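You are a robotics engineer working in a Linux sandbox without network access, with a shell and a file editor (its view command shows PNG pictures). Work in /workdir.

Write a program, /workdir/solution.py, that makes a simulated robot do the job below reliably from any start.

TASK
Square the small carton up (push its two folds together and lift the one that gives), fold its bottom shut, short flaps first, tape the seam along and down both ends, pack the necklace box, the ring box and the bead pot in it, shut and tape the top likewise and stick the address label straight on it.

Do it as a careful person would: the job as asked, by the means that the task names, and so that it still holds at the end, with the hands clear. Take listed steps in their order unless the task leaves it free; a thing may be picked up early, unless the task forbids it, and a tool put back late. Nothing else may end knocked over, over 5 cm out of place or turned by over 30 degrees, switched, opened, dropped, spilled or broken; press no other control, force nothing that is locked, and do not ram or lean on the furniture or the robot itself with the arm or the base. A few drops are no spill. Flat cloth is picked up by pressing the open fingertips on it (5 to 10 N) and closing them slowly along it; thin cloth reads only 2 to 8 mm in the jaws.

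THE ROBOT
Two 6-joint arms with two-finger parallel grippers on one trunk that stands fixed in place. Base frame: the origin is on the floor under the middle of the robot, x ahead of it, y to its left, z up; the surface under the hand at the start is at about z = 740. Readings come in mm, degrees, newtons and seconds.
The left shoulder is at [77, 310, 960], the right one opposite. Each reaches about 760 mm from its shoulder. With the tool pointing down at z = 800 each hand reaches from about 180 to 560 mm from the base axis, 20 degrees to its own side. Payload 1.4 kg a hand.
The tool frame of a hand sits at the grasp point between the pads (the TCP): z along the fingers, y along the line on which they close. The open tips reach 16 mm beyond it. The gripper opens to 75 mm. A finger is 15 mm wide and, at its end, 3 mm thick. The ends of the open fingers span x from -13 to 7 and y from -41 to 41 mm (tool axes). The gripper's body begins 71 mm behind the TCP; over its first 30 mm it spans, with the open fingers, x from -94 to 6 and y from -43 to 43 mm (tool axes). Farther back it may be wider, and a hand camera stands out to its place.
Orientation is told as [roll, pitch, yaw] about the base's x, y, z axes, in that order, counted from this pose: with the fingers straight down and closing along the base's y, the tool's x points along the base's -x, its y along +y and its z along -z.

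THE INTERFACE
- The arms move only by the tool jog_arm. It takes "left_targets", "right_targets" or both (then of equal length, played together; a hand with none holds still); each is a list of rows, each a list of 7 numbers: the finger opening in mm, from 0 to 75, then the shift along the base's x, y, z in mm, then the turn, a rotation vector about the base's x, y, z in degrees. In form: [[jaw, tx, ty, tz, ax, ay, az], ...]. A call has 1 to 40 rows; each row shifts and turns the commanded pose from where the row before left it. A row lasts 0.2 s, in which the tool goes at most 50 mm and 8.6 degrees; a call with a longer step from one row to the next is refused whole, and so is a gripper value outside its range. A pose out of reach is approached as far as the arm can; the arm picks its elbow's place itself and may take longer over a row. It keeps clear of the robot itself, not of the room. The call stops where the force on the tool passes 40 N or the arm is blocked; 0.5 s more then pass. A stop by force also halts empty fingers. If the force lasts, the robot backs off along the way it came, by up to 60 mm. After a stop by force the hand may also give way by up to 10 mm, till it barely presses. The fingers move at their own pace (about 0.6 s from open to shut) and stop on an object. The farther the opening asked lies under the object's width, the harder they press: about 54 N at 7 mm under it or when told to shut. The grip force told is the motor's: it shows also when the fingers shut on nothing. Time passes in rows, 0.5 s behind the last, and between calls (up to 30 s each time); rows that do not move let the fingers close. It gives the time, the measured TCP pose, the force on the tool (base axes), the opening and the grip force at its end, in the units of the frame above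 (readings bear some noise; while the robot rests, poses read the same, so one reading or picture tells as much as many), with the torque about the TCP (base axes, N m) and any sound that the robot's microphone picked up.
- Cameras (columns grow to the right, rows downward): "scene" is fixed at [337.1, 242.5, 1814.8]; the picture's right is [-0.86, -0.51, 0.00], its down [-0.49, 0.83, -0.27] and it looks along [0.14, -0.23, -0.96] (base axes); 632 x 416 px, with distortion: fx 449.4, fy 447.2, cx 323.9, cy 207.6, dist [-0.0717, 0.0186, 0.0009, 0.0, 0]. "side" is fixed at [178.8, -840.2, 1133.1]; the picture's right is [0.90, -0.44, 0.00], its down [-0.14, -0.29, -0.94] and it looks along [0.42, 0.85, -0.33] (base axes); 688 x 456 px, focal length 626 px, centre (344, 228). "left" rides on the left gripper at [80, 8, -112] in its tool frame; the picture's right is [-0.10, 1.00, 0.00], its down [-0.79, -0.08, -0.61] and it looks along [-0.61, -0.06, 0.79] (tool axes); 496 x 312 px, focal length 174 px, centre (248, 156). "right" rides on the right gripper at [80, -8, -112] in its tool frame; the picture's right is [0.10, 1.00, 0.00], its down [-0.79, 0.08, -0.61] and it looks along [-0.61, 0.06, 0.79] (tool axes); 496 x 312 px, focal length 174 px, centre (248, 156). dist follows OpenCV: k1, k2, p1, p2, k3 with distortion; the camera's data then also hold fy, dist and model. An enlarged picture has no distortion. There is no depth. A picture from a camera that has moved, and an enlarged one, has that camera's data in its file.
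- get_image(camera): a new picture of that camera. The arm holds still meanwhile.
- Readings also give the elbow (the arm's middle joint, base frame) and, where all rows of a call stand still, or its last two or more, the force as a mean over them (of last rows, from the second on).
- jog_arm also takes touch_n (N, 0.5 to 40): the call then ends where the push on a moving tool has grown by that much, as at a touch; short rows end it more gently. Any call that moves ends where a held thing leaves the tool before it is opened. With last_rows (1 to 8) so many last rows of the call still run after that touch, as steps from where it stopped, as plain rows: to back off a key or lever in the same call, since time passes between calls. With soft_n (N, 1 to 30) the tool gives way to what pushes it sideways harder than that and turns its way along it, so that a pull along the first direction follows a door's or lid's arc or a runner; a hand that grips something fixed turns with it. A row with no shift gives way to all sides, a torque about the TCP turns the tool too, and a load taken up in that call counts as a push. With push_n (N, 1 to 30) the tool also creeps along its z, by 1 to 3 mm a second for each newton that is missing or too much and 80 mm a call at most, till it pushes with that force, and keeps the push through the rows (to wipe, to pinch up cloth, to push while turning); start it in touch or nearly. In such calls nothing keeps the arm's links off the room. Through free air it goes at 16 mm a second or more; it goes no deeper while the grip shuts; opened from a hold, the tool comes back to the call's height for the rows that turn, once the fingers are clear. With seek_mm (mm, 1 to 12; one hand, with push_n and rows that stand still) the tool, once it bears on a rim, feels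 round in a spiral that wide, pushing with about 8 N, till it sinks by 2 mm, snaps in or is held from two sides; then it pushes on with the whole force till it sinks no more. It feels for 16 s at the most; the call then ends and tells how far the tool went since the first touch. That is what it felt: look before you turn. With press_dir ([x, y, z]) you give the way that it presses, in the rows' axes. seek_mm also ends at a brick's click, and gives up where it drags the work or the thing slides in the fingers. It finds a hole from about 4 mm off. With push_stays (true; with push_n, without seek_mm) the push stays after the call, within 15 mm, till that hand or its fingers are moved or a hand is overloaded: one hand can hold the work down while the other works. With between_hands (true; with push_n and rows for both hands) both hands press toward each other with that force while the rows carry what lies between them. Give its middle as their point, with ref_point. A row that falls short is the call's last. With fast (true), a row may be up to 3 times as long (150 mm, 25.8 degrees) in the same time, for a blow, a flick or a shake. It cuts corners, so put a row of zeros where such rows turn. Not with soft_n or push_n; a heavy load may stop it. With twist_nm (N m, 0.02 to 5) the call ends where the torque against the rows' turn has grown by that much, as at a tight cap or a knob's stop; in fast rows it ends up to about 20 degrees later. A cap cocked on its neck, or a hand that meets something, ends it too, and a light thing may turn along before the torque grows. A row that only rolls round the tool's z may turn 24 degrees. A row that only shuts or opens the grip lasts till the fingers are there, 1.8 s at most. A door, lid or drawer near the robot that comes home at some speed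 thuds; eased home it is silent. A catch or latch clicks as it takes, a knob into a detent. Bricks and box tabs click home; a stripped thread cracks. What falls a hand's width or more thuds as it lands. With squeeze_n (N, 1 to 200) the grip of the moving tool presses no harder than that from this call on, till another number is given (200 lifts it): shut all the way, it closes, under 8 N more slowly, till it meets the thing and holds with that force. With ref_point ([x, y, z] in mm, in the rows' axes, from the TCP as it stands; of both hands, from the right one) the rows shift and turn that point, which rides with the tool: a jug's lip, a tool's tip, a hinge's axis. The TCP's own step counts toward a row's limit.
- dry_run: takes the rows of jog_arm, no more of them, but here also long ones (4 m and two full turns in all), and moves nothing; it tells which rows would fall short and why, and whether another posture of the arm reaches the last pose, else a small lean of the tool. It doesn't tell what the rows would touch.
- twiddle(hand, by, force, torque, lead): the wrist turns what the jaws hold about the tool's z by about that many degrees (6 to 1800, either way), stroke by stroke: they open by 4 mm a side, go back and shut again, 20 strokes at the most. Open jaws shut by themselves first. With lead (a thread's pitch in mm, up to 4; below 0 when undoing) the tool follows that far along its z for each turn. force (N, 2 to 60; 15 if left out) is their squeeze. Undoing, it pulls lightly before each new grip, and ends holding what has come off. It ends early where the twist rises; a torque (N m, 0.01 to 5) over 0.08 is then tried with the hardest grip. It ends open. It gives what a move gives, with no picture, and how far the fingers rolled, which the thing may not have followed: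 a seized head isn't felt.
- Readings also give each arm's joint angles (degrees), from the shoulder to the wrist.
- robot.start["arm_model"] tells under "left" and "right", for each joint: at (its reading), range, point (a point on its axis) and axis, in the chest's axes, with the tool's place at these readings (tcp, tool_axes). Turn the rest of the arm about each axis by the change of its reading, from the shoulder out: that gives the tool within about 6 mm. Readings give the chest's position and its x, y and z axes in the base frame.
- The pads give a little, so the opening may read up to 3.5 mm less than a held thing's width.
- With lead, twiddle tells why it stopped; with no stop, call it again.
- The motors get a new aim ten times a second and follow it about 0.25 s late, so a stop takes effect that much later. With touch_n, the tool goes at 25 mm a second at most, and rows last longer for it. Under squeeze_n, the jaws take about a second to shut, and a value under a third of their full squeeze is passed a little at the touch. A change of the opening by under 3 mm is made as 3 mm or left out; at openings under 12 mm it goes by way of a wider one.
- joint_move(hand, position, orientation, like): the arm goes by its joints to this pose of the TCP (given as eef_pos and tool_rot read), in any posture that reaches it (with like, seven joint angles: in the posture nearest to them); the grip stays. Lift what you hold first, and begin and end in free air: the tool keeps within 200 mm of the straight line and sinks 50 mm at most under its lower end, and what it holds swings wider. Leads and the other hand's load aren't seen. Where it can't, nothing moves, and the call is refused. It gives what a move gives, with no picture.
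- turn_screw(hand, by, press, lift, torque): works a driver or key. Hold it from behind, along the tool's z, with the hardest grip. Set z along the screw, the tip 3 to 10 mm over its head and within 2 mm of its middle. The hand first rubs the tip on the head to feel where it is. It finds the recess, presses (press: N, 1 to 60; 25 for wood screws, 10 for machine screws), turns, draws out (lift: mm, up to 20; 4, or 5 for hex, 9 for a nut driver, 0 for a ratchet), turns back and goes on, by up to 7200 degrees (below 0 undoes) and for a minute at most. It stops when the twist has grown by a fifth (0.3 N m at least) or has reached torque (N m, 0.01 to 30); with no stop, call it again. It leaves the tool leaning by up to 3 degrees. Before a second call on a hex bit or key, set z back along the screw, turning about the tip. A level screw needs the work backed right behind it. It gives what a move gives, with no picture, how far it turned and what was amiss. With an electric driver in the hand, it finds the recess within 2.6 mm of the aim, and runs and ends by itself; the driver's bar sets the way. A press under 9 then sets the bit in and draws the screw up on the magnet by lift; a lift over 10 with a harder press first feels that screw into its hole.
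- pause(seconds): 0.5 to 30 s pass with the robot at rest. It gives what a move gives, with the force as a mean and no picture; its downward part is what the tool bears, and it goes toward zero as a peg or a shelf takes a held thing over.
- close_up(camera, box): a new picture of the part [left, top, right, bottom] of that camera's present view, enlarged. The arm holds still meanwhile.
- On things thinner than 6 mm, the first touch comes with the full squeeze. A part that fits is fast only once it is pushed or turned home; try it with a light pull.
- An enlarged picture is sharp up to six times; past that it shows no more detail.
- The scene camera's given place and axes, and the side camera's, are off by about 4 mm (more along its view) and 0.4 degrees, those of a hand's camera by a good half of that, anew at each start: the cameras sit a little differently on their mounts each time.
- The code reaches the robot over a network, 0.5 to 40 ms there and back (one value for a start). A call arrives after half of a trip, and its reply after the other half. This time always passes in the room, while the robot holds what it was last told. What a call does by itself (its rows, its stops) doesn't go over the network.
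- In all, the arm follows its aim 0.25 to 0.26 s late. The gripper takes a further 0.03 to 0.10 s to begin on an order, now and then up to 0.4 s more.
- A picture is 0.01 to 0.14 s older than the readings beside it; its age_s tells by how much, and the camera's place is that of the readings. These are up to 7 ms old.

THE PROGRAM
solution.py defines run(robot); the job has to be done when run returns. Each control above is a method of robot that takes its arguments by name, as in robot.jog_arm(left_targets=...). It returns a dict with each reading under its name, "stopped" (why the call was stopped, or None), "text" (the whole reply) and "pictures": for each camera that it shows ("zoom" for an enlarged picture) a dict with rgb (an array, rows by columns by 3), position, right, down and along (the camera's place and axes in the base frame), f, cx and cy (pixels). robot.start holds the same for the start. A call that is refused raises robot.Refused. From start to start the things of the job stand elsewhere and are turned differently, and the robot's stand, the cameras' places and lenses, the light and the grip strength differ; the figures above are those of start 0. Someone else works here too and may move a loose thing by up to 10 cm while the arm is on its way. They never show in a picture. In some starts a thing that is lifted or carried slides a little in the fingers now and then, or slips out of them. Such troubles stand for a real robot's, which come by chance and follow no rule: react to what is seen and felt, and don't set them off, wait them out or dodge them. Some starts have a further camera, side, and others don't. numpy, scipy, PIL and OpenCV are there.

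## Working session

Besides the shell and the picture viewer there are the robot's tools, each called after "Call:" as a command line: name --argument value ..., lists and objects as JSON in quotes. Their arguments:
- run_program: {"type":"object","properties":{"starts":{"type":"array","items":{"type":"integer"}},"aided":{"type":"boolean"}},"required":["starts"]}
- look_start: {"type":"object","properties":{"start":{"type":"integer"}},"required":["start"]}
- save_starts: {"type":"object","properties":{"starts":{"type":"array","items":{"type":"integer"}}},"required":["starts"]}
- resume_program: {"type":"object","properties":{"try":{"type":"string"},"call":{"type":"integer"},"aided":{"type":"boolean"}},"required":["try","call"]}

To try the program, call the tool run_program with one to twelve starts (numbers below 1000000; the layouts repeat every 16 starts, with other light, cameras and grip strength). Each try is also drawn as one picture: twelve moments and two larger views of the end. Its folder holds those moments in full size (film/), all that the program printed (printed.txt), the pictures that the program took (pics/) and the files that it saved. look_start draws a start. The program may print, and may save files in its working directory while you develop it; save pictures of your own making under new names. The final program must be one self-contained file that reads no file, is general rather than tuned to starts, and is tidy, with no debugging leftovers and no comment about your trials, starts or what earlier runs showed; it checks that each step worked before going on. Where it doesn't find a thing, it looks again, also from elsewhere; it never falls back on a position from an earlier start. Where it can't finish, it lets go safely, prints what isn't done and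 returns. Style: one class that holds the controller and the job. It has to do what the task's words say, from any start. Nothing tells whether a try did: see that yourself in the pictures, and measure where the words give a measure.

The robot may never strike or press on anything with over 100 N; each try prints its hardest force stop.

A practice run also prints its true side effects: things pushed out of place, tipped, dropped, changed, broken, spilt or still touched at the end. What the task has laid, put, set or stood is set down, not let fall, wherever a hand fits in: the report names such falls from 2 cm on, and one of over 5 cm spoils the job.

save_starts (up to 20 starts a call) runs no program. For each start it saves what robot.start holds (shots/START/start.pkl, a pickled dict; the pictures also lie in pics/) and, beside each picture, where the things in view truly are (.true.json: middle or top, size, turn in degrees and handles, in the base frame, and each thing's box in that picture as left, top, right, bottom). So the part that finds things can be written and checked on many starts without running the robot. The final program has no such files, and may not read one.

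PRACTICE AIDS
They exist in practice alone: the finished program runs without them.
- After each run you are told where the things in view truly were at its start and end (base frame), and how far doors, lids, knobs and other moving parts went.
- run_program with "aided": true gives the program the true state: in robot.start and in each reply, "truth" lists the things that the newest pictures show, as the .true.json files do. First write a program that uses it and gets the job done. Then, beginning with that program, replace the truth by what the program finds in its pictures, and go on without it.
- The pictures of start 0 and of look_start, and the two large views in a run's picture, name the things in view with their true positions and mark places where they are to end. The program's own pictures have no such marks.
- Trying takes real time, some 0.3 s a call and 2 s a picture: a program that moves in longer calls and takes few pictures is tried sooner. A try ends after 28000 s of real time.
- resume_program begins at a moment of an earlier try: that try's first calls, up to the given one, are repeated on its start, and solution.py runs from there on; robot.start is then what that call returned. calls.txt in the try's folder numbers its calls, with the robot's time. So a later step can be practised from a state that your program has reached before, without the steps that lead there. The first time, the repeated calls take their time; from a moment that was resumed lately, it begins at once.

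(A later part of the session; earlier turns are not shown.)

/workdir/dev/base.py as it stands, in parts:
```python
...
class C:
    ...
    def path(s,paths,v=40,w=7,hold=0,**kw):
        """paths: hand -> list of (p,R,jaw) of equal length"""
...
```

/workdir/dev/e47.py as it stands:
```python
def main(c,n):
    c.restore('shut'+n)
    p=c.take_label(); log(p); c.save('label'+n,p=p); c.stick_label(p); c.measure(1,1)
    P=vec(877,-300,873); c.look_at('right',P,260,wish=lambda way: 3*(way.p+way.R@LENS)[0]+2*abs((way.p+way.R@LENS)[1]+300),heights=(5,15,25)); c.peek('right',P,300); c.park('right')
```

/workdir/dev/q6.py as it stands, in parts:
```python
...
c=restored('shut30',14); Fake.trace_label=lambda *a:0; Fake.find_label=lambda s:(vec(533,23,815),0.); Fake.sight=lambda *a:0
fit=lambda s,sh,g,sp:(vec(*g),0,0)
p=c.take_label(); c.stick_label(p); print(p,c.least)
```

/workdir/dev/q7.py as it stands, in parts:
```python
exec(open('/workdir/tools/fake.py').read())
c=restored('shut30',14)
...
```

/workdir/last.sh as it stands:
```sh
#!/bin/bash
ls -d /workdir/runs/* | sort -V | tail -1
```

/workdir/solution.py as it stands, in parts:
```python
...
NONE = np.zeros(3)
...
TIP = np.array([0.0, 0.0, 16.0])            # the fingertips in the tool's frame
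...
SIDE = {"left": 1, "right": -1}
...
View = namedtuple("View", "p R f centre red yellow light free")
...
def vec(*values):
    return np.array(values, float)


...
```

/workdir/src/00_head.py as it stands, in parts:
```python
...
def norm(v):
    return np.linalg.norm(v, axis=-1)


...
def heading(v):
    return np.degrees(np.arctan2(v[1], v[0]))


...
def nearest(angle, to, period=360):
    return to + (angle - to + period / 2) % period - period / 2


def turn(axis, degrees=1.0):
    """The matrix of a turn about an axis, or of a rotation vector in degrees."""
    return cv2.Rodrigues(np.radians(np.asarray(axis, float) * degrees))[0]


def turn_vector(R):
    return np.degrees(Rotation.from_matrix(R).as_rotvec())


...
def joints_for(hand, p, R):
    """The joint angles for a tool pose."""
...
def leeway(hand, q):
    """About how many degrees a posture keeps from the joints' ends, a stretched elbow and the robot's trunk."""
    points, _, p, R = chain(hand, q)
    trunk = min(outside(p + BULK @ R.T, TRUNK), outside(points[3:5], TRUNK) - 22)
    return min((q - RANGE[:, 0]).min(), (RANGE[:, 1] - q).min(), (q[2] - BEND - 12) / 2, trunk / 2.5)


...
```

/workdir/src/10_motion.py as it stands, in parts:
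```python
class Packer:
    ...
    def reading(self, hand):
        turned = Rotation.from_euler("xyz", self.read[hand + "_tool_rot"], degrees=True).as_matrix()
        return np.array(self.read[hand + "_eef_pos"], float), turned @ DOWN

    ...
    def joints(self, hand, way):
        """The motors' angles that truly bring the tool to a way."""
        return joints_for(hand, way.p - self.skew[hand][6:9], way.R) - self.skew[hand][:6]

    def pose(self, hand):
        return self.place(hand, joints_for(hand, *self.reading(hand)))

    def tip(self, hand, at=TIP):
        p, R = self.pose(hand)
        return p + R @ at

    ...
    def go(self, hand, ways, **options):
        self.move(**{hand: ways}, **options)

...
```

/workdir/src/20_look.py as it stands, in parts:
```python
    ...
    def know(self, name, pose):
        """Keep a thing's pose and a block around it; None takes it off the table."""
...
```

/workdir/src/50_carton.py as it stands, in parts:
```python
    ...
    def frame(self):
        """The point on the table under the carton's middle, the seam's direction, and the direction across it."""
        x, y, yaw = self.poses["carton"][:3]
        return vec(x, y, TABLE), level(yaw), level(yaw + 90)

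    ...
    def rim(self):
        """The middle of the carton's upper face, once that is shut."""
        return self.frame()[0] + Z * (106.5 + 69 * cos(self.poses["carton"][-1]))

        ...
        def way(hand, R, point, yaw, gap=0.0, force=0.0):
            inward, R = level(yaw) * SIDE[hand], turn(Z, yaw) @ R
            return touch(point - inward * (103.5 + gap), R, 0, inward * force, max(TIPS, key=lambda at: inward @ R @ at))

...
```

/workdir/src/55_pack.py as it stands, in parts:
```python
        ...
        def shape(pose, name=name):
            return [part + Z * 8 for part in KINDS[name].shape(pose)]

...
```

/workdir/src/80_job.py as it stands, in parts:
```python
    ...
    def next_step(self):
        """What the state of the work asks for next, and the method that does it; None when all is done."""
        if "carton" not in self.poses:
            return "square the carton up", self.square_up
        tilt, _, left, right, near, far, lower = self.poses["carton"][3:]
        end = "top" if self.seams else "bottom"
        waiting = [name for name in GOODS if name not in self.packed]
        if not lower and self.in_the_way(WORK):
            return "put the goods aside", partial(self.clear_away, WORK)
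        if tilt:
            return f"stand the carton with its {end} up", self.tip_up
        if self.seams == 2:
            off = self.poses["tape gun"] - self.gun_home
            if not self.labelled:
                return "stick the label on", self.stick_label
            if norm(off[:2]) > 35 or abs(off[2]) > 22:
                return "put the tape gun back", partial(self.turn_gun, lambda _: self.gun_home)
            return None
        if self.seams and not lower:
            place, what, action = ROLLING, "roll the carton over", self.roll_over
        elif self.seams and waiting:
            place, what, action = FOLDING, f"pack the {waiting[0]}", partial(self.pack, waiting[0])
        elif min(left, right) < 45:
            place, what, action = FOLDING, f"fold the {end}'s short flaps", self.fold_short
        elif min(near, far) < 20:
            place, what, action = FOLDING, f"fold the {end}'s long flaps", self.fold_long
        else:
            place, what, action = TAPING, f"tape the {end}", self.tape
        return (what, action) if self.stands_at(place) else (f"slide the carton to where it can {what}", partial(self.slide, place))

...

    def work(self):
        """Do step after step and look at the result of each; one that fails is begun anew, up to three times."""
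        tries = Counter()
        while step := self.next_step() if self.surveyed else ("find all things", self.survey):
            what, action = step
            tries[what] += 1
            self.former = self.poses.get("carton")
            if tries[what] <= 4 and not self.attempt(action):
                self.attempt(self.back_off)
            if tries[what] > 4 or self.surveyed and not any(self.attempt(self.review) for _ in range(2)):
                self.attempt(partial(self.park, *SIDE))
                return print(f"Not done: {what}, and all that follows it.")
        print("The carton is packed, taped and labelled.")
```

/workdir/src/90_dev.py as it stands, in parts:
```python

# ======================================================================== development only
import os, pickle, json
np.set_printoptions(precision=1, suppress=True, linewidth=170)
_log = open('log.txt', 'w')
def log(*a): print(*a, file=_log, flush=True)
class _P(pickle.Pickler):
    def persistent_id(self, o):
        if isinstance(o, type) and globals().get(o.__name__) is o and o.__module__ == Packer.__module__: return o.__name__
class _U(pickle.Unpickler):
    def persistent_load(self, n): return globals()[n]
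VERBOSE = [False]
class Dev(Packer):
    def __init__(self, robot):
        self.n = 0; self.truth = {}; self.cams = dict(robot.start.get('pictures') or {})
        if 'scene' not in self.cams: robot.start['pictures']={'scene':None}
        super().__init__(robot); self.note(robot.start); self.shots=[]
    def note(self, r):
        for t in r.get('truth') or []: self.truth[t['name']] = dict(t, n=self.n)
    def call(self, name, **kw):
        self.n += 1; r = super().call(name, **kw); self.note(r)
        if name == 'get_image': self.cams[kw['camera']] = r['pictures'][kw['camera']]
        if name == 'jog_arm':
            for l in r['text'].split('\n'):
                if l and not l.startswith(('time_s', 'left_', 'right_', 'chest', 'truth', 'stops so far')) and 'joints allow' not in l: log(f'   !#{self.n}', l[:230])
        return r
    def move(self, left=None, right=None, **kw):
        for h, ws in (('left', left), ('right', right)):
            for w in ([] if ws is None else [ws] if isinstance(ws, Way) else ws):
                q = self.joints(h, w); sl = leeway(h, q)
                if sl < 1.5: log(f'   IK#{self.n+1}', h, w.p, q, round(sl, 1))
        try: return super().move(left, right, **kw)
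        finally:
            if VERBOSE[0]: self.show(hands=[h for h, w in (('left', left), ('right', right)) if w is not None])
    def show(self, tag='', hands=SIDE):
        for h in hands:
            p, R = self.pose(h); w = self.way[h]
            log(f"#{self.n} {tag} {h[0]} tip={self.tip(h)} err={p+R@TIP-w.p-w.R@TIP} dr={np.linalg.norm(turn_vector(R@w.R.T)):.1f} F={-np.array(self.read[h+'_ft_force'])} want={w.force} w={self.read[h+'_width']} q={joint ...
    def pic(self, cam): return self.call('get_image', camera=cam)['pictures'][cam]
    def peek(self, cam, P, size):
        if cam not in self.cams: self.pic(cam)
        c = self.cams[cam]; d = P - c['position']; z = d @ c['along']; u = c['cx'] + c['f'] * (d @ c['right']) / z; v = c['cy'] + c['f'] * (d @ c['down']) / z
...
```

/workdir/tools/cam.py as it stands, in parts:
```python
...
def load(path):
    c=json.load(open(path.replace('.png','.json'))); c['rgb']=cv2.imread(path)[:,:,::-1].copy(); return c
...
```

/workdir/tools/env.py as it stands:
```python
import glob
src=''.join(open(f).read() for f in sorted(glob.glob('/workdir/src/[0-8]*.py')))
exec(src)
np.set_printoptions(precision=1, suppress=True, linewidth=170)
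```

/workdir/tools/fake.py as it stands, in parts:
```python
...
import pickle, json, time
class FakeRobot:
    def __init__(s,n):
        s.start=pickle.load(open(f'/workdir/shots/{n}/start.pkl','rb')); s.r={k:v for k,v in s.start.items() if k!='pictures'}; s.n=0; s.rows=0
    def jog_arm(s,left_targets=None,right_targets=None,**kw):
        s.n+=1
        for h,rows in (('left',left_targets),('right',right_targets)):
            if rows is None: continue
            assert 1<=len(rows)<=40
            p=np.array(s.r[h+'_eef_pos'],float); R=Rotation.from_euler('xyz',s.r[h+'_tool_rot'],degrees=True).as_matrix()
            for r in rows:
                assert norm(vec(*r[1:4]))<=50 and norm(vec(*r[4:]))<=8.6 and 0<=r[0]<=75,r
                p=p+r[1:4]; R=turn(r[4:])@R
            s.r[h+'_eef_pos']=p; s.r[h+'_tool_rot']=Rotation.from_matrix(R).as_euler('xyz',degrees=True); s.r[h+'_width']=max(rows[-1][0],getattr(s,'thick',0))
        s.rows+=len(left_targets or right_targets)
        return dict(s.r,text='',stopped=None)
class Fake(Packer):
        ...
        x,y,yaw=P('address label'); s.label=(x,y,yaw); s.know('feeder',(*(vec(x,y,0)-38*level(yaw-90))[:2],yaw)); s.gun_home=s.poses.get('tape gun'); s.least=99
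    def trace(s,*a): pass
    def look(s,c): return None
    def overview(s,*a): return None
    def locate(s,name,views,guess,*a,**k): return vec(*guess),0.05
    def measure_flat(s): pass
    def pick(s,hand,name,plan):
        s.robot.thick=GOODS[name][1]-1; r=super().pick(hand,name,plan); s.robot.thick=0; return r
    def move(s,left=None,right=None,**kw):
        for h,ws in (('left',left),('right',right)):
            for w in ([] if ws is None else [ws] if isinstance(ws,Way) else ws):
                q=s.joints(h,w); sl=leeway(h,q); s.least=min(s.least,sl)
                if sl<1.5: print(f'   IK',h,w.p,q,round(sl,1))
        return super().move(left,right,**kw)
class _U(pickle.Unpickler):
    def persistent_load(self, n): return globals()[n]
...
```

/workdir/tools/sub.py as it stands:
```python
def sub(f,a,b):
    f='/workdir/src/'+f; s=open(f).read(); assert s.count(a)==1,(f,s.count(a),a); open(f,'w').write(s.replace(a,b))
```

```bash
cd /workdir && python3 - <<'EOF'
exec(open('/workdir/tools/sub.py').read())
s=open('/workdir/src/80_job.py').read()
a=s.index('    def work(self)')
s=s[:a]+'''    def work(self):
        """Do step after step and look at the result of each; one that fails is begun anew, up to three times."""
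        tries = Counter()
        while step := self.next_step():
            what, action = step
            tries[what] += 1
            if tries[what] > 4:
                break
            self.former = self.poses.get("carton")
            if not self.attempt(action):
                self.attempt(self.back_off)
            if self.surveyed and not (self.attempt(self.review) or self.attempt(self.review)):
                break
        self.attempt(partial(self.park, *SIDE))
        print(f"Not done: {what}, and all that follows it." if step else "The carton is packed, taped and labelled.")
'''
s=s.replace('''        if "carton" not in self.poses:
            return "square''','''        if not self.surveyed:
            return "find all things", self.survey
        if "carton" not in self.poses:
            return "square''')
s=s.replace('''        tilt, _, left, right, near, far, lower = self.poses["carton"][3:]
''','''        tilt, _, left, right, near, far, lower = self.poses["carton"][3:].round()
''')
open('/workdir/src/80_job.py','w').write(s)
open('/workdir/src/90_dev.py','w').write('''

# ======================================================================== development only
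import os, pickle, json, warnings, time, traceback
warnings.simplefilter('ignore')
np.set_printoptions(precision=1, suppress=True, linewidth=200)
_log = open('log.txt', 'w')
def log(*a): print(*[round(float(x), 2) if isinstance(x, (float, np.floating)) else x for x in a], file=_log, flush=True)
class _P(pickle.Pickler):
    def persistent_id(self, o):
        if isinstance(o, type) and globals().get(o.__name__) is o and o.__module__ == Packer.__module__: return o.__name__
class _U(pickle.Unpickler):
    def persistent_load(self, n): return globals()[n]
VERBOSE = [False]; STOP = [None]
class Halt(Exception): pass
class Dev(Packer):
    def __init__(self, robot):
        self.n = 0; self.truth = {}; self.cams = dict(robot.start.get('pictures') or {}); self.offset = None; self.misfit = 0
        if 'scene' not in self.cams: robot.start['pictures'] = {'scene': None}
        super().__init__(robot); self.note(robot.start)
    def note(self, r):
        for t in r.get('truth') or []: self.truth[t['name']] = dict(t, n=self.n)
    def call(self, name, **kw):
        self.n += 1; r = super().call(name, **kw); self.note(r)
        if name == 'get_image': self.cams[kw['camera']] = r['pictures'][kw['camera']]
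        if name == 'jog_arm':
            for l in r['text'].split('\\n'):
                if l and not l.startswith(('time_s', 'left_', 'right_', 'chest', 'truth', 'stops so far')) and 'joints allow' not in l: log(f'   !#{self.n}', l[:230])
        return r
    def move(self, left=None, right=None, **kw):
        for h, ws in (('left', left), ('right', right)):
            for w in ([] if ws is None else [ws] if isinstance(ws, Way) else ws):
                q = self.joints(h, w); sl = leeway(h, q)
                if sl < 0.5: log(f'   IK#{self.n+1}', h, w.p, q, round(sl, 1))
        try: return super().move(left, right, **kw)
        finally:
            if VERBOSE[0]: self.show(hands=[h for h, w in (('left', left), ('right', right)) if w is not None])
    def show(self, tag='', hands=SIDE):
        for h in hands:
            p, R = self.pose(h); w = self.way[h]
            log(f"#{self.n} {tag} {h[0]} tip={self.tip(h)} err={p+R@TIP-w.p-w.R@TIP} dr={np.linalg.norm(turn_vector(R@w.R.T)):.1f} F={-np.array(self.read[h+'_ft_force'])} want={w.force} w={self.read[h+'_width']} q={joints_for(h,*self.reading(h)).round()}")
    def pic(self, cam): return self.call('get_image', camera=cam)['pictures'][cam]
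    def peek(self, cam, P, size):
        if cam not in self.cams: self.pic(cam)
        c = self.cams[cam]; d = P - c['position']; z = d @ c['along']; u = c['cx'] + c['f'] * (d @ c['right']) / z; v = c['cy'] + c['f'] * (d @ c['down']) / z
        k = c['f'] * size / 2 / z; H, W = c['rgb'].shape[:2]
        return self.call('close_up', camera=cam, box=[int(max(0, u - k * W / H)), int(max(0, v - k)), int(min(W, u + k * W / H)), int(min(H, v + k))])['pictures']['zoom']
    def ang(self):
        T = self.truth; g = lambda n: T.get('small carton ' + n, {}).get('now'); r = lambda e: ' '.join(str(None if g(x + e) is None else round(g(x + e))) for x in ('left', 'right', 'front', 'back'))
        return f"wall {g('left wall')} bot {r(' bottom flap')} top {r(' top flap')}"
    def save(self, name, **kw):
        _P(open(f'/workdir/ck/{name}.pkl', 'wb')).dump(({k: v for k, v in self.__dict__.items() if k not in ('robot', 'last')}, kw))
    def restore(self, name):
        d, kw = _U(open(f'/workdir/ck/{name}.pkl', 'rb')).load(); self.__dict__.update(d); return kw
    def true_frame(self):
        T = {k[13:]: np.array(t['centre']) for k, t in self.truth.items() if k.startswith('small carton') and 'centre' in t and t['n'] == self.n}
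        P = {k[13:]: np.array(t['pivot']) for k, t in self.truth.items() if k.endswith('flap') and t['n'] == self.n}
        M = {'': (0, 0, -71.7), 'back wall': (0, 0, 71.7), 'left wall': (-101.7, 0, 0), 'right wall': (101.7, 0, 0)}
        a = [M[k] for k in M if k in T]; b = [T[k] for k in M if k in T]
        for k, p in P.items():
            s, e, _ = k.split(); m = M['' if s == 'front' else s + ' wall']; a.append((m[0], (47 if s in ('left', 'right') else 50.5) * (1 if e == 'top' else -1), m[2])); b.append(p)
        assert len(a) > 3
        a, b = np.array(a, float), np.array(b, float); R = Rotation.align_vectors(b - b.mean(0), a - a.mean(0))[0].as_matrix()
        return b.mean(0) - R @ a.mean(0), R[:, 0], R[:, 1]
    def measure_flat(self):
        super().measure_flat(); t = self.truth.get('small carton'); p = self.poses['flat carton']
        if t and self.offset is None: self.offset = (vec(*t['centre'][:2], 0), p - vec(*t['centre'][:2], nearest(t['yaw'], p[2], 180)))
    def true(self, name):
        t = self.truth[name]; o, d = self.offset
        return o + turn(Z, d[2]) @ (vec(*t['centre']) - o) + vec(*d[:2], 0), t.get('yaw', 0) + d[2]
    def overview(self, *a):
        v = super().overview(*a); self.last = v; return v
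    def look(self, cam):
        v = super().look(cam); self.last = v; return v
    def trace(self, tag, *a):
        self.peek('side' if 'side' in self.cams else 'scene', self.frame()[0] + Z * 100, 450)
        log(tag, self.ang(), [(round(norm(self.asked[h][0]-self.reading(h)[0])), round(norm(vec(*self.read[h+'_ft_force'])))) for h in SIDE], *[np.array(x) for x in a])
    def trace_label(self, tag, *a):
        if 'address label' not in self.truth: return
        t = self.truth['address label']; p, yaw = self.true('address label'); o, ex, f = self.frame()
        if t['n'] == self.n: log(f'#{self.n}', tag, (p - self.rim()) @ np.column_stack([ex, f, Z]), nearest(yaw + 90 - self.poses['carton'][2], 0, 180), t['tilt'], t['foot_top_z'], *a)
    def note_tape(self, tag, r):
        F = -vec(*self.read['right_ft_force']) - 4.7 * Z; _, ex, f = self.frame()
        log(f'      t#{self.n}', tag, r, 'F', vec(F @ ex, F @ f, F[2]))
    def measure(self):
        try: super().measure()
        finally:
            try:
                p, ex, up = self.true_frame(); o, d = self.offset; T = turn(Z, d[2]); t = vec(*(o + T @ (p - o) + vec(*d[:2], 0))[:2], nearest(heading(T @ ex), -60, 180))
            except Exception: t = ''
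            log(f'   m#{self.n} {self.misfit:.2f}', self.poses.get('carton', vec()).round().astype(int), t, self.ang())
            v = self.last; pickle.dump((tuple(v._replace(red=v.red.astype(np.float16), yellow=v.yellow.astype(np.float16), light=v.light.astype(np.float16))), dict(self.poses), dict(self.truth), self.top), open(f'v{self.n:03d}.pkl', 'wb'))
    def next_step(self):
        s = super().next_step(); self.save(f'{os.path.basename(os.getcwd())[:3]}_{start_no()}_{self.n}')
        log(f"STEP #{self.n} {self.read['time_s']:.0f}s", s and s[0])
        if s and STOP[0] and STOP[0] in s[0]: raise Halt()
        return s
    def attempt(self, action):
        def logged():
            try: action()
            except (Trouble, self.robot.Refused) as e:
                log(f'TROUBLE #{self.n}', e, [f'{f.name}:{f.lineno}' for f in traceback.extract_tb(e.__traceback__)][1:])
                if STOP[0] == 'trouble': raise Halt()
                raise
        return super().attempt(logged)
def start_no(): return os.getcwd().split('start')[-1]
def run(robot):
    c = Dev(robot); t = time.process_time()
    try: main(c, start_no())
    except Halt: pass
    except Exception as e: log(*[f'{f.name}:{f.lineno}' for f in traceback.extract_tb(e.__traceback__)], repr(e)[:300]); print('FAILED', repr(e)[:150])
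    log('END cpu', time.process_time() - t)
''')
open('/workdir/dev/go.py','w').write('''def main(c,n):
    c.work()
''')
s=open('/workdir/tools/fake.py').read()
s=s.replace("class FakeRobot:\n","log=lambda *a:None\nclass FakeRobot:\n    class Refused(Exception): pass\n")
s=s.replace("    def trace(s,*a): pass\n","""    def trace(s,*a): pass
    trace_label=note_tape=confirm=trace
    def survey(s): s.surveyed=True
    def measure(s):
        if 'flat carton' in s.poses: s.know('flat carton',None)
    def packed_in(s,name): s.packed[name]=NONE; return True
    def find_label(s): return vec(*s.label[:2],815),s.label[2]+90
    def label_stuck(s): return True
    def sight(s,*a): pass
    def next_step(s):
        r=super().next_step()
        if r: s.robot.thick=22 if 'tape' in r[0] and 'slide' not in r[0] else 0 if 'pack' in r[0] or 'square' in r[0] else 2; s.steps=getattr(s,'steps',[])+[r[0]]
        return r
""")
s+='''
fit=lambda s,sh,g,sp:(vec(*g),0,0)
sample=lambda v,i,p:np.tile(vec(0,0,1,1,1,0,0),(len(p),1))
'''
s=s.replace("def look(s,c): return None","def look(s,c): return View(*[0]*8)").replace("def overview(s,*a): return None","def overview(s,*a): return View(*[0]*8)")
open('/workdir/tools/fake.py','w').write(s)
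EOF
cat > dev/q8.py <<'EOF'
exec(open('/workdir/tools/fake.py').read())
import sys
for n in map(int,sys.argv[1:]):
    t=time.time(); c=Fake(n); print('== layout',n); c.work(); print(len(c.steps),c.robot.n,round(c.least,1),round(time.time()-t))
EOF
timeout 550 python3 dev/q8.py 14
```

```text
== layout 14
trouble: the fold didn't give
The carton is packed, taped and labelled.
19 369 2.7 65
```

```bash
cd /workdir && wc -l src/*.py && cat mk.sh res.sh dev/go.py && cat src/80_job.py src/90_dev.py
```

```text
  208 src/00_head.py
   98 src/05_sight.py
   90 src/06_things.py
  216 src/10_motion.py
  237 src/20_look.py
  106 src/30_goods.py
  121 src/40_square.py
  167 src/50_carton.py
   58 src/55_pack.py
  165 src/60_tape.py
  112 src/70_label.py
   97 src/80_job.py
  112 src/90_dev.py
 1787 total
#!/bin/bash
cd /workdir; cat src/[0-8]*.py src/90_dev.py "$@" > solution.py; python3 -m py_compile solution.py
#!/bin/bash
cd /workdir; rm -f view/a.png; cut -c1-260 $(./last.sh)/log.txt | awk '/IK#/{if(!(($1) in s)){s[$1]=1;print};next}{print}'; [ -n "$1" ] && ./pics.sh "$@" 2>/dev/null; true
def main(c,n):
    c.work()

    # ---------------------------------------------------------------- the job

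    def stands_at(self, place):
        off = self.poses["carton"][:3] - place
        return norm(off[:2]) < 13 and abs(off[2]) < 5

    def next_step(self):
        """What the state of the work asks for next, and the method that does it; None when all is done."""
        if not self.surveyed:
            return "find all things", self.survey
        if "carton" not in self.poses:
            return "square the carton up", self.square_up
        tilt, _, left, right, near, far, lower = self.poses["carton"][3:].round()
        end = "top" if self.seams else "bottom"
        waiting = [name for name in GOODS if name not in self.packed]
        if not lower and self.in_the_way(WORK):
            return "put the goods aside", partial(self.clear_away, WORK)
        if tilt:
            return f"stand the carton with its {end} up", self.tip_up
        if self.seams == 2:
            off = self.poses["tape gun"] - self.gun_home
            if not self.labelled:
                return "stick the label on", self.stick_label
            if norm(off[:2]) > 35 or abs(off[2]) > 22:
                return "put the tape gun back", partial(self.turn_gun, lambda _: self.gun_home)
            return None
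        if self.seams and not lower:
            place, what, action = ROLLING, "roll the carton over", self.roll_over
        elif self.seams and waiting:
            place, what, action = FOLDING, f"pack the {waiting[0]}", partial(self.pack, waiting[0])
        elif min(left, right) < 45:
            place, what, action = FOLDING, f"fold the {end}'s short flaps", self.fold_short
        elif min(near, far) < 20:
            place, what, action = FOLDING, f"fold the {end}'s long flaps", self.fold_long
        else:
            place, what, action = TAPING, f"tape the {end}", self.tape
        return (what, action) if self.stands_at(place) else (f"slide the carton to where it can {what}", partial(self.slide, place))

    def review(self):
        """Park the hands and look where the loose things are now."""
        self.park(*sorted(SIDE, key=lambda hand: -self.way[hand].p[2]))
        if "carton" in self.poses:
            self.measure()
        view = self.overview()
        for name in (*GOODS, "tape gun"):
            for within in (0, 150) if name in self.poses else ():
                pose, misfit = self.locate(name, [view], self.poses[name], within, turns=None if name in GOODS else 45)
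                if misfit < 0.35:
                    if norm((pose - self.poses[name])[:2]) > 8:
                        self.know(name, pose); log('moved', name, pose, misfit)
                    break

    def back_off(self):
        """After a failure: draw the hands back from what they touch, and put down what they still carry."""
        for hand in SIDE:
            if hand in self.taken and self.width(hand) < 12:
                name, pose, _ = self.taken[hand]
                self.let_go(hand, 40)
                if name == "tape gun":
                    self.know(name, pose)
            elif not len(self.held[hand]):
                self.let_go(hand, max(self.way[hand].jaw, 20))
            for step in [-self.way[hand].R[:, 2] * 50] * (hand not in self.taken) + [Z * 30] * 7:
                way = self.shifted(hand, step)
                if self.gap(self.hand_points(hand, *self.way[hand][:3]), self.things) < 15 and self.ease(hand, [way]) > 2:
                    self.go(hand, way, speed=80)
        for hand, (name, pose, way) in list(self.taken.items()):
            if name == "tape gun":
                self.lay_gun(pose)
            else:
                self.set_down(hand, name, pose, way)

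    def attempt(self, action):
        """Do something; gives whether it went without trouble."""
        try:
            action()
            return True
        except (Trouble, self.robot.Refused) as trouble:
            print(f"trouble: {trouble}")
            return False

    def work(self):
        """Do step after step and look at the result of each; one that fails is begun anew, up to three times."""
        tries = Counter()
        while step := self.next_step():
            what, action = step
            tries[what] += 1
            if tries[what] > 4:
                break
            self.former = self.poses.get("carton")
            if not self.attempt(action):
                self.attempt(self.back_off)
            if self.surveyed and not (self.attempt(self.review) or self.attempt(self.review)):
                break
        self.attempt(partial(self.park, *SIDE))
        print(f"Not done: {what}, and all that follows it." if step else "The carton is packed, taped and labelled.")


# ======================================================================== development only
import os, pickle, json, warnings, time, traceback
warnings.simplefilter('ignore')
np.set_printoptions(precision=1, suppress=True, linewidth=200)
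_log = open('log.txt', 'w')
def log(*a): print(*[round(float(x), 2) if isinstance(x, (float, np.floating)) else x for x in a], file=_log, flush=True)
class _P(pickle.Pickler):
    def persistent_id(self, o):
        if isinstance(o, type) and globals().get(o.__name__) is o and o.__module__ == Packer.__module__: return o.__name__
class _U(pickle.Unpickler):
    def persistent_load(self, n): return globals()[n]
VERBOSE = [False]; STOP = [None]
class Halt(Exception): pass
class Dev(Packer):
    def __init__(self, robot):
        self.n = 0; self.truth = {}; self.cams = dict(robot.start.get('pictures') or {}); self.offset = None; self.misfit = 0
        if 'scene' not in self.cams: robot.start['pictures'] = {'scene': None}
        super().__init__(robot); self.note(robot.start)
    def note(self, r):
        for t in r.get('truth') or []: self.truth[t['name']] = dict(t, n=self.n)
    def call(self, name, **kw):
        self.n += 1; r = super().call(name, **kw); self.note(r)
        if name == 'get_image': self.cams[kw['camera']] = r['pictures'][kw['camera']]
        if name == 'jog_arm':
            for l in r['text'].split('\n'):
                if l and not l.startswith(('time_s', 'left_', 'right_', 'chest', 'truth', 'stops so far')) and 'joints allow' not in l: log(f'   !#{self.n}', l[:230])
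        return r
    def move(self, left=None, right=None, **kw):
        for h, ws in (('left', left), ('right', right)):
            for w in ([] if ws is None else [ws] if isinstance(ws, Way) else ws):
                q = self.joints(h, w); sl = leeway(h, q)
                if sl < 0.5: log(f'   IK#{self.n+1}', h, w.p, q, round(sl, 1))
        try: return super().move(left, right, **kw)
        finally:
            if VERBOSE[0]: self.show(hands=[h for h, w in (('left', left), ('right', right)) if w is not None])
    def show(self, tag='', hands=SIDE):
        for h in hands:
            p, R = self.pose(h); w = self.way[h]
            log(f"#{self.n} {tag} {h[0]} tip={self.tip(h)} err={p+R@TIP-w.p-w.R@TIP} dr={np.linalg.norm(turn_vector(R@w.R.T)):.1f} F={-np.array(self.read[h+'_ft_force'])} want={w.force} w={self.read[h+'_width']} q={joints_for(h,*self.reading(h)).round()}")
    def pic(self, cam): return self.call('get_image', camera=cam)['pictures'][cam]
    def peek(self, cam, P, size):
        if cam not in self.cams: self.pic(cam)
        c = self.cams[cam]; d = P - c['position']; z = d @ c['along']; u = c['cx'] + c['f'] * (d @ c['right']) / z; v = c['cy'] + c['f'] * (d @ c['down']) / z
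        k = c['f'] * size / 2 / z; H, W = c['rgb'].shape[:2]
        return self.call('close_up', camera=cam, box=[int(max(0, u - k * W / H)), int(max(0, v - k)), int(min(W, u + k * W / H)), int(min(H, v + k))])['pictures']['zoom']
    def ang(self):
        T = self.truth; g = lambda n: T.get('small carton ' + n, {}).get('now'); r = lambda e: ' '.join(str(None if g(x + e) is None else round(g(x + e))) for x in ('left', 'right', 'front', 'back'))
        return f"wall {g('left wall')} bot {r(' bottom flap')} top {r(' top flap')}"
    def save(self, name, **kw):
        _P(open(f'/workdir/ck/{name}.pkl', 'wb')).dump(({k: v for k, v in self.__dict__.items() if k not in ('robot', 'last')}, kw))
    def restore(self, name):
        d, kw = _U(open(f'/workdir/ck/{name}.pkl', 'rb')).load(); self.__dict__.update(d); return kw
    def true_frame(self):
        T = {k[13:]: np.array(t['centre']) for k, t in self.truth.items() if k.startswith('small carton') and 'centre' in t and t['n'] == self.n}
        P = {k[13:]: np.array(t['pivot']) for k, t in self.truth.items() if k.endswith('flap') and t['n'] == self.n}
        M = {'': (0, 0, -71.7), 'back wall': (0, 0, 71.7), 'left wall': (-101.7, 0, 0), 'right wall': (101.7, 0, 0)}
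        a = [M[k] for k in M if k in T]; b = [T[k] for k in M if k in T]
        for k, p in P.items():
            s, e, _ = k.split(); m = M['' if s == 'front' else s + ' wall']; a.append((m[0], (47 if s in ('left', 'right') else 50.5) * (1 if e == 'top' else -1), m[2])); b.append(p)
        assert len(a) > 3
        a, b = np.array(a, float), np.array(b, float); R = Rotation.align_vectors(b - b.mean(0), a - a.mean(0))[0].as_matrix()
        return b.mean(0) - R @ a.mean(0), R[:, 0], R[:, 1]
    def measure_flat(self):
        super().measure_flat(); t = self.truth.get('small carton'); p = self.poses['flat carton']
        if t and self.offset is None: self.offset = (vec(*t['centre'][:2], 0), p - vec(*t['centre'][:2], nearest(t['yaw'], p[2], 180)))
    def true(self, name):
        t = self.truth[name]; o, d = self.offset
        return o + turn(Z, d[2]) @ (vec(*t['centre']) - o) + vec(*d[:2], 0), t.get('yaw', 0) + d[2]
    def overview(self, *a):
        v = super().overview(*a); self.last = v; return v
    def look(self, cam):
        v = super().look(cam); self.last = v; return v
    def trace(self, tag, *a):
        self.peek('side' if 'side' in self.cams else 'scene', self.frame()[0] + Z * 100, 450)
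        log(tag, self.ang(), [(round(norm(self.asked[h][0]-self.reading(h)[0])), round(norm(vec(*self.read[h+'_ft_force'])))) for h in SIDE], *[np.array(x) for x in a])
    def trace_label(self, tag, *a):
        if 'address label' not in self.truth: return
        t = self.truth['address label']; p, yaw = self.true('address label'); o, ex, f = self.frame()
        if t['n'] == self.n: log(f'#{self.n}', tag, (p - self.rim()) @ np.column_stack([ex, f, Z]), nearest(yaw + 90 - self.poses['carton'][2], 0, 180), t['tilt'], t['foot_top_z'], *a)
    def note_tape(self, tag, r):
        F = -vec(*self.read['right_ft_force']) - 4.7 * Z; _, ex, f = self.frame()
        log(f'      t#{self.n}', tag, r, 'F', vec(F @ ex, F @ f, F[2]))
    def measure(self):
        try: super().measure()
        finally:
            try:
                p, ex, up = self.true_frame(); o, d = self.offset; T = turn(Z, d[2]); t = vec(*(o + T @ (p - o) + vec(*d[:2], 0))[:2], nearest(heading(T @ ex), -60, 180))
            except Exception: t = ''
            log(f'   m#{self.n} {self.misfit:.2f}', self.poses.get('carton', vec()).round().astype(int), t, self.ang())
            v = self.last; pickle.dump((tuple(v._replace(red=v.red.astype(np.float16), yellow=v.yellow.astype(np.float16), light=v.light.astype(np.float16))), dict(self.poses), dict(self.truth), self.top), open(f'v{self.n:03d}.pkl', 'wb'))
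    def next_step(self):
        s = super().next_step(); self.save(f'{os.path.basename(os.getcwd())[:3]}_{start_no()}_{self.n}')
        log(f"STEP #{self.n} {self.read['time_s']:.0f}s", s and s[0])
        if s and STOP[0] and STOP[0] in s[0]: raise Halt()
        return s
    def attempt(self, action):
        def logged():
            try: action()
            except (Trouble, self.robot.Refused) as e:
                log(f'TROUBLE #{self.n}', e, [f'{f.name}:{f.lineno}' for f in traceback.extract_tb(e.__traceback__)][1:])
                if STOP[0] == 'trouble': raise Halt()
                raise
        return super().attempt(logged)
def start_no(): return os.getcwd().split('start')[-1]
def run(robot):
    c = Dev(robot); t = time.process_time()
    try: main(c, start_no())
    except Halt: pass
    except Exception as e: log(*[f'{f.name}:{f.lineno}' for f in traceback.extract_tb(e.__traceback__)], repr(e)[:300]); print('FAILED', repr(e)[:150])
    log('END cpu', time.process_time() - t)
```

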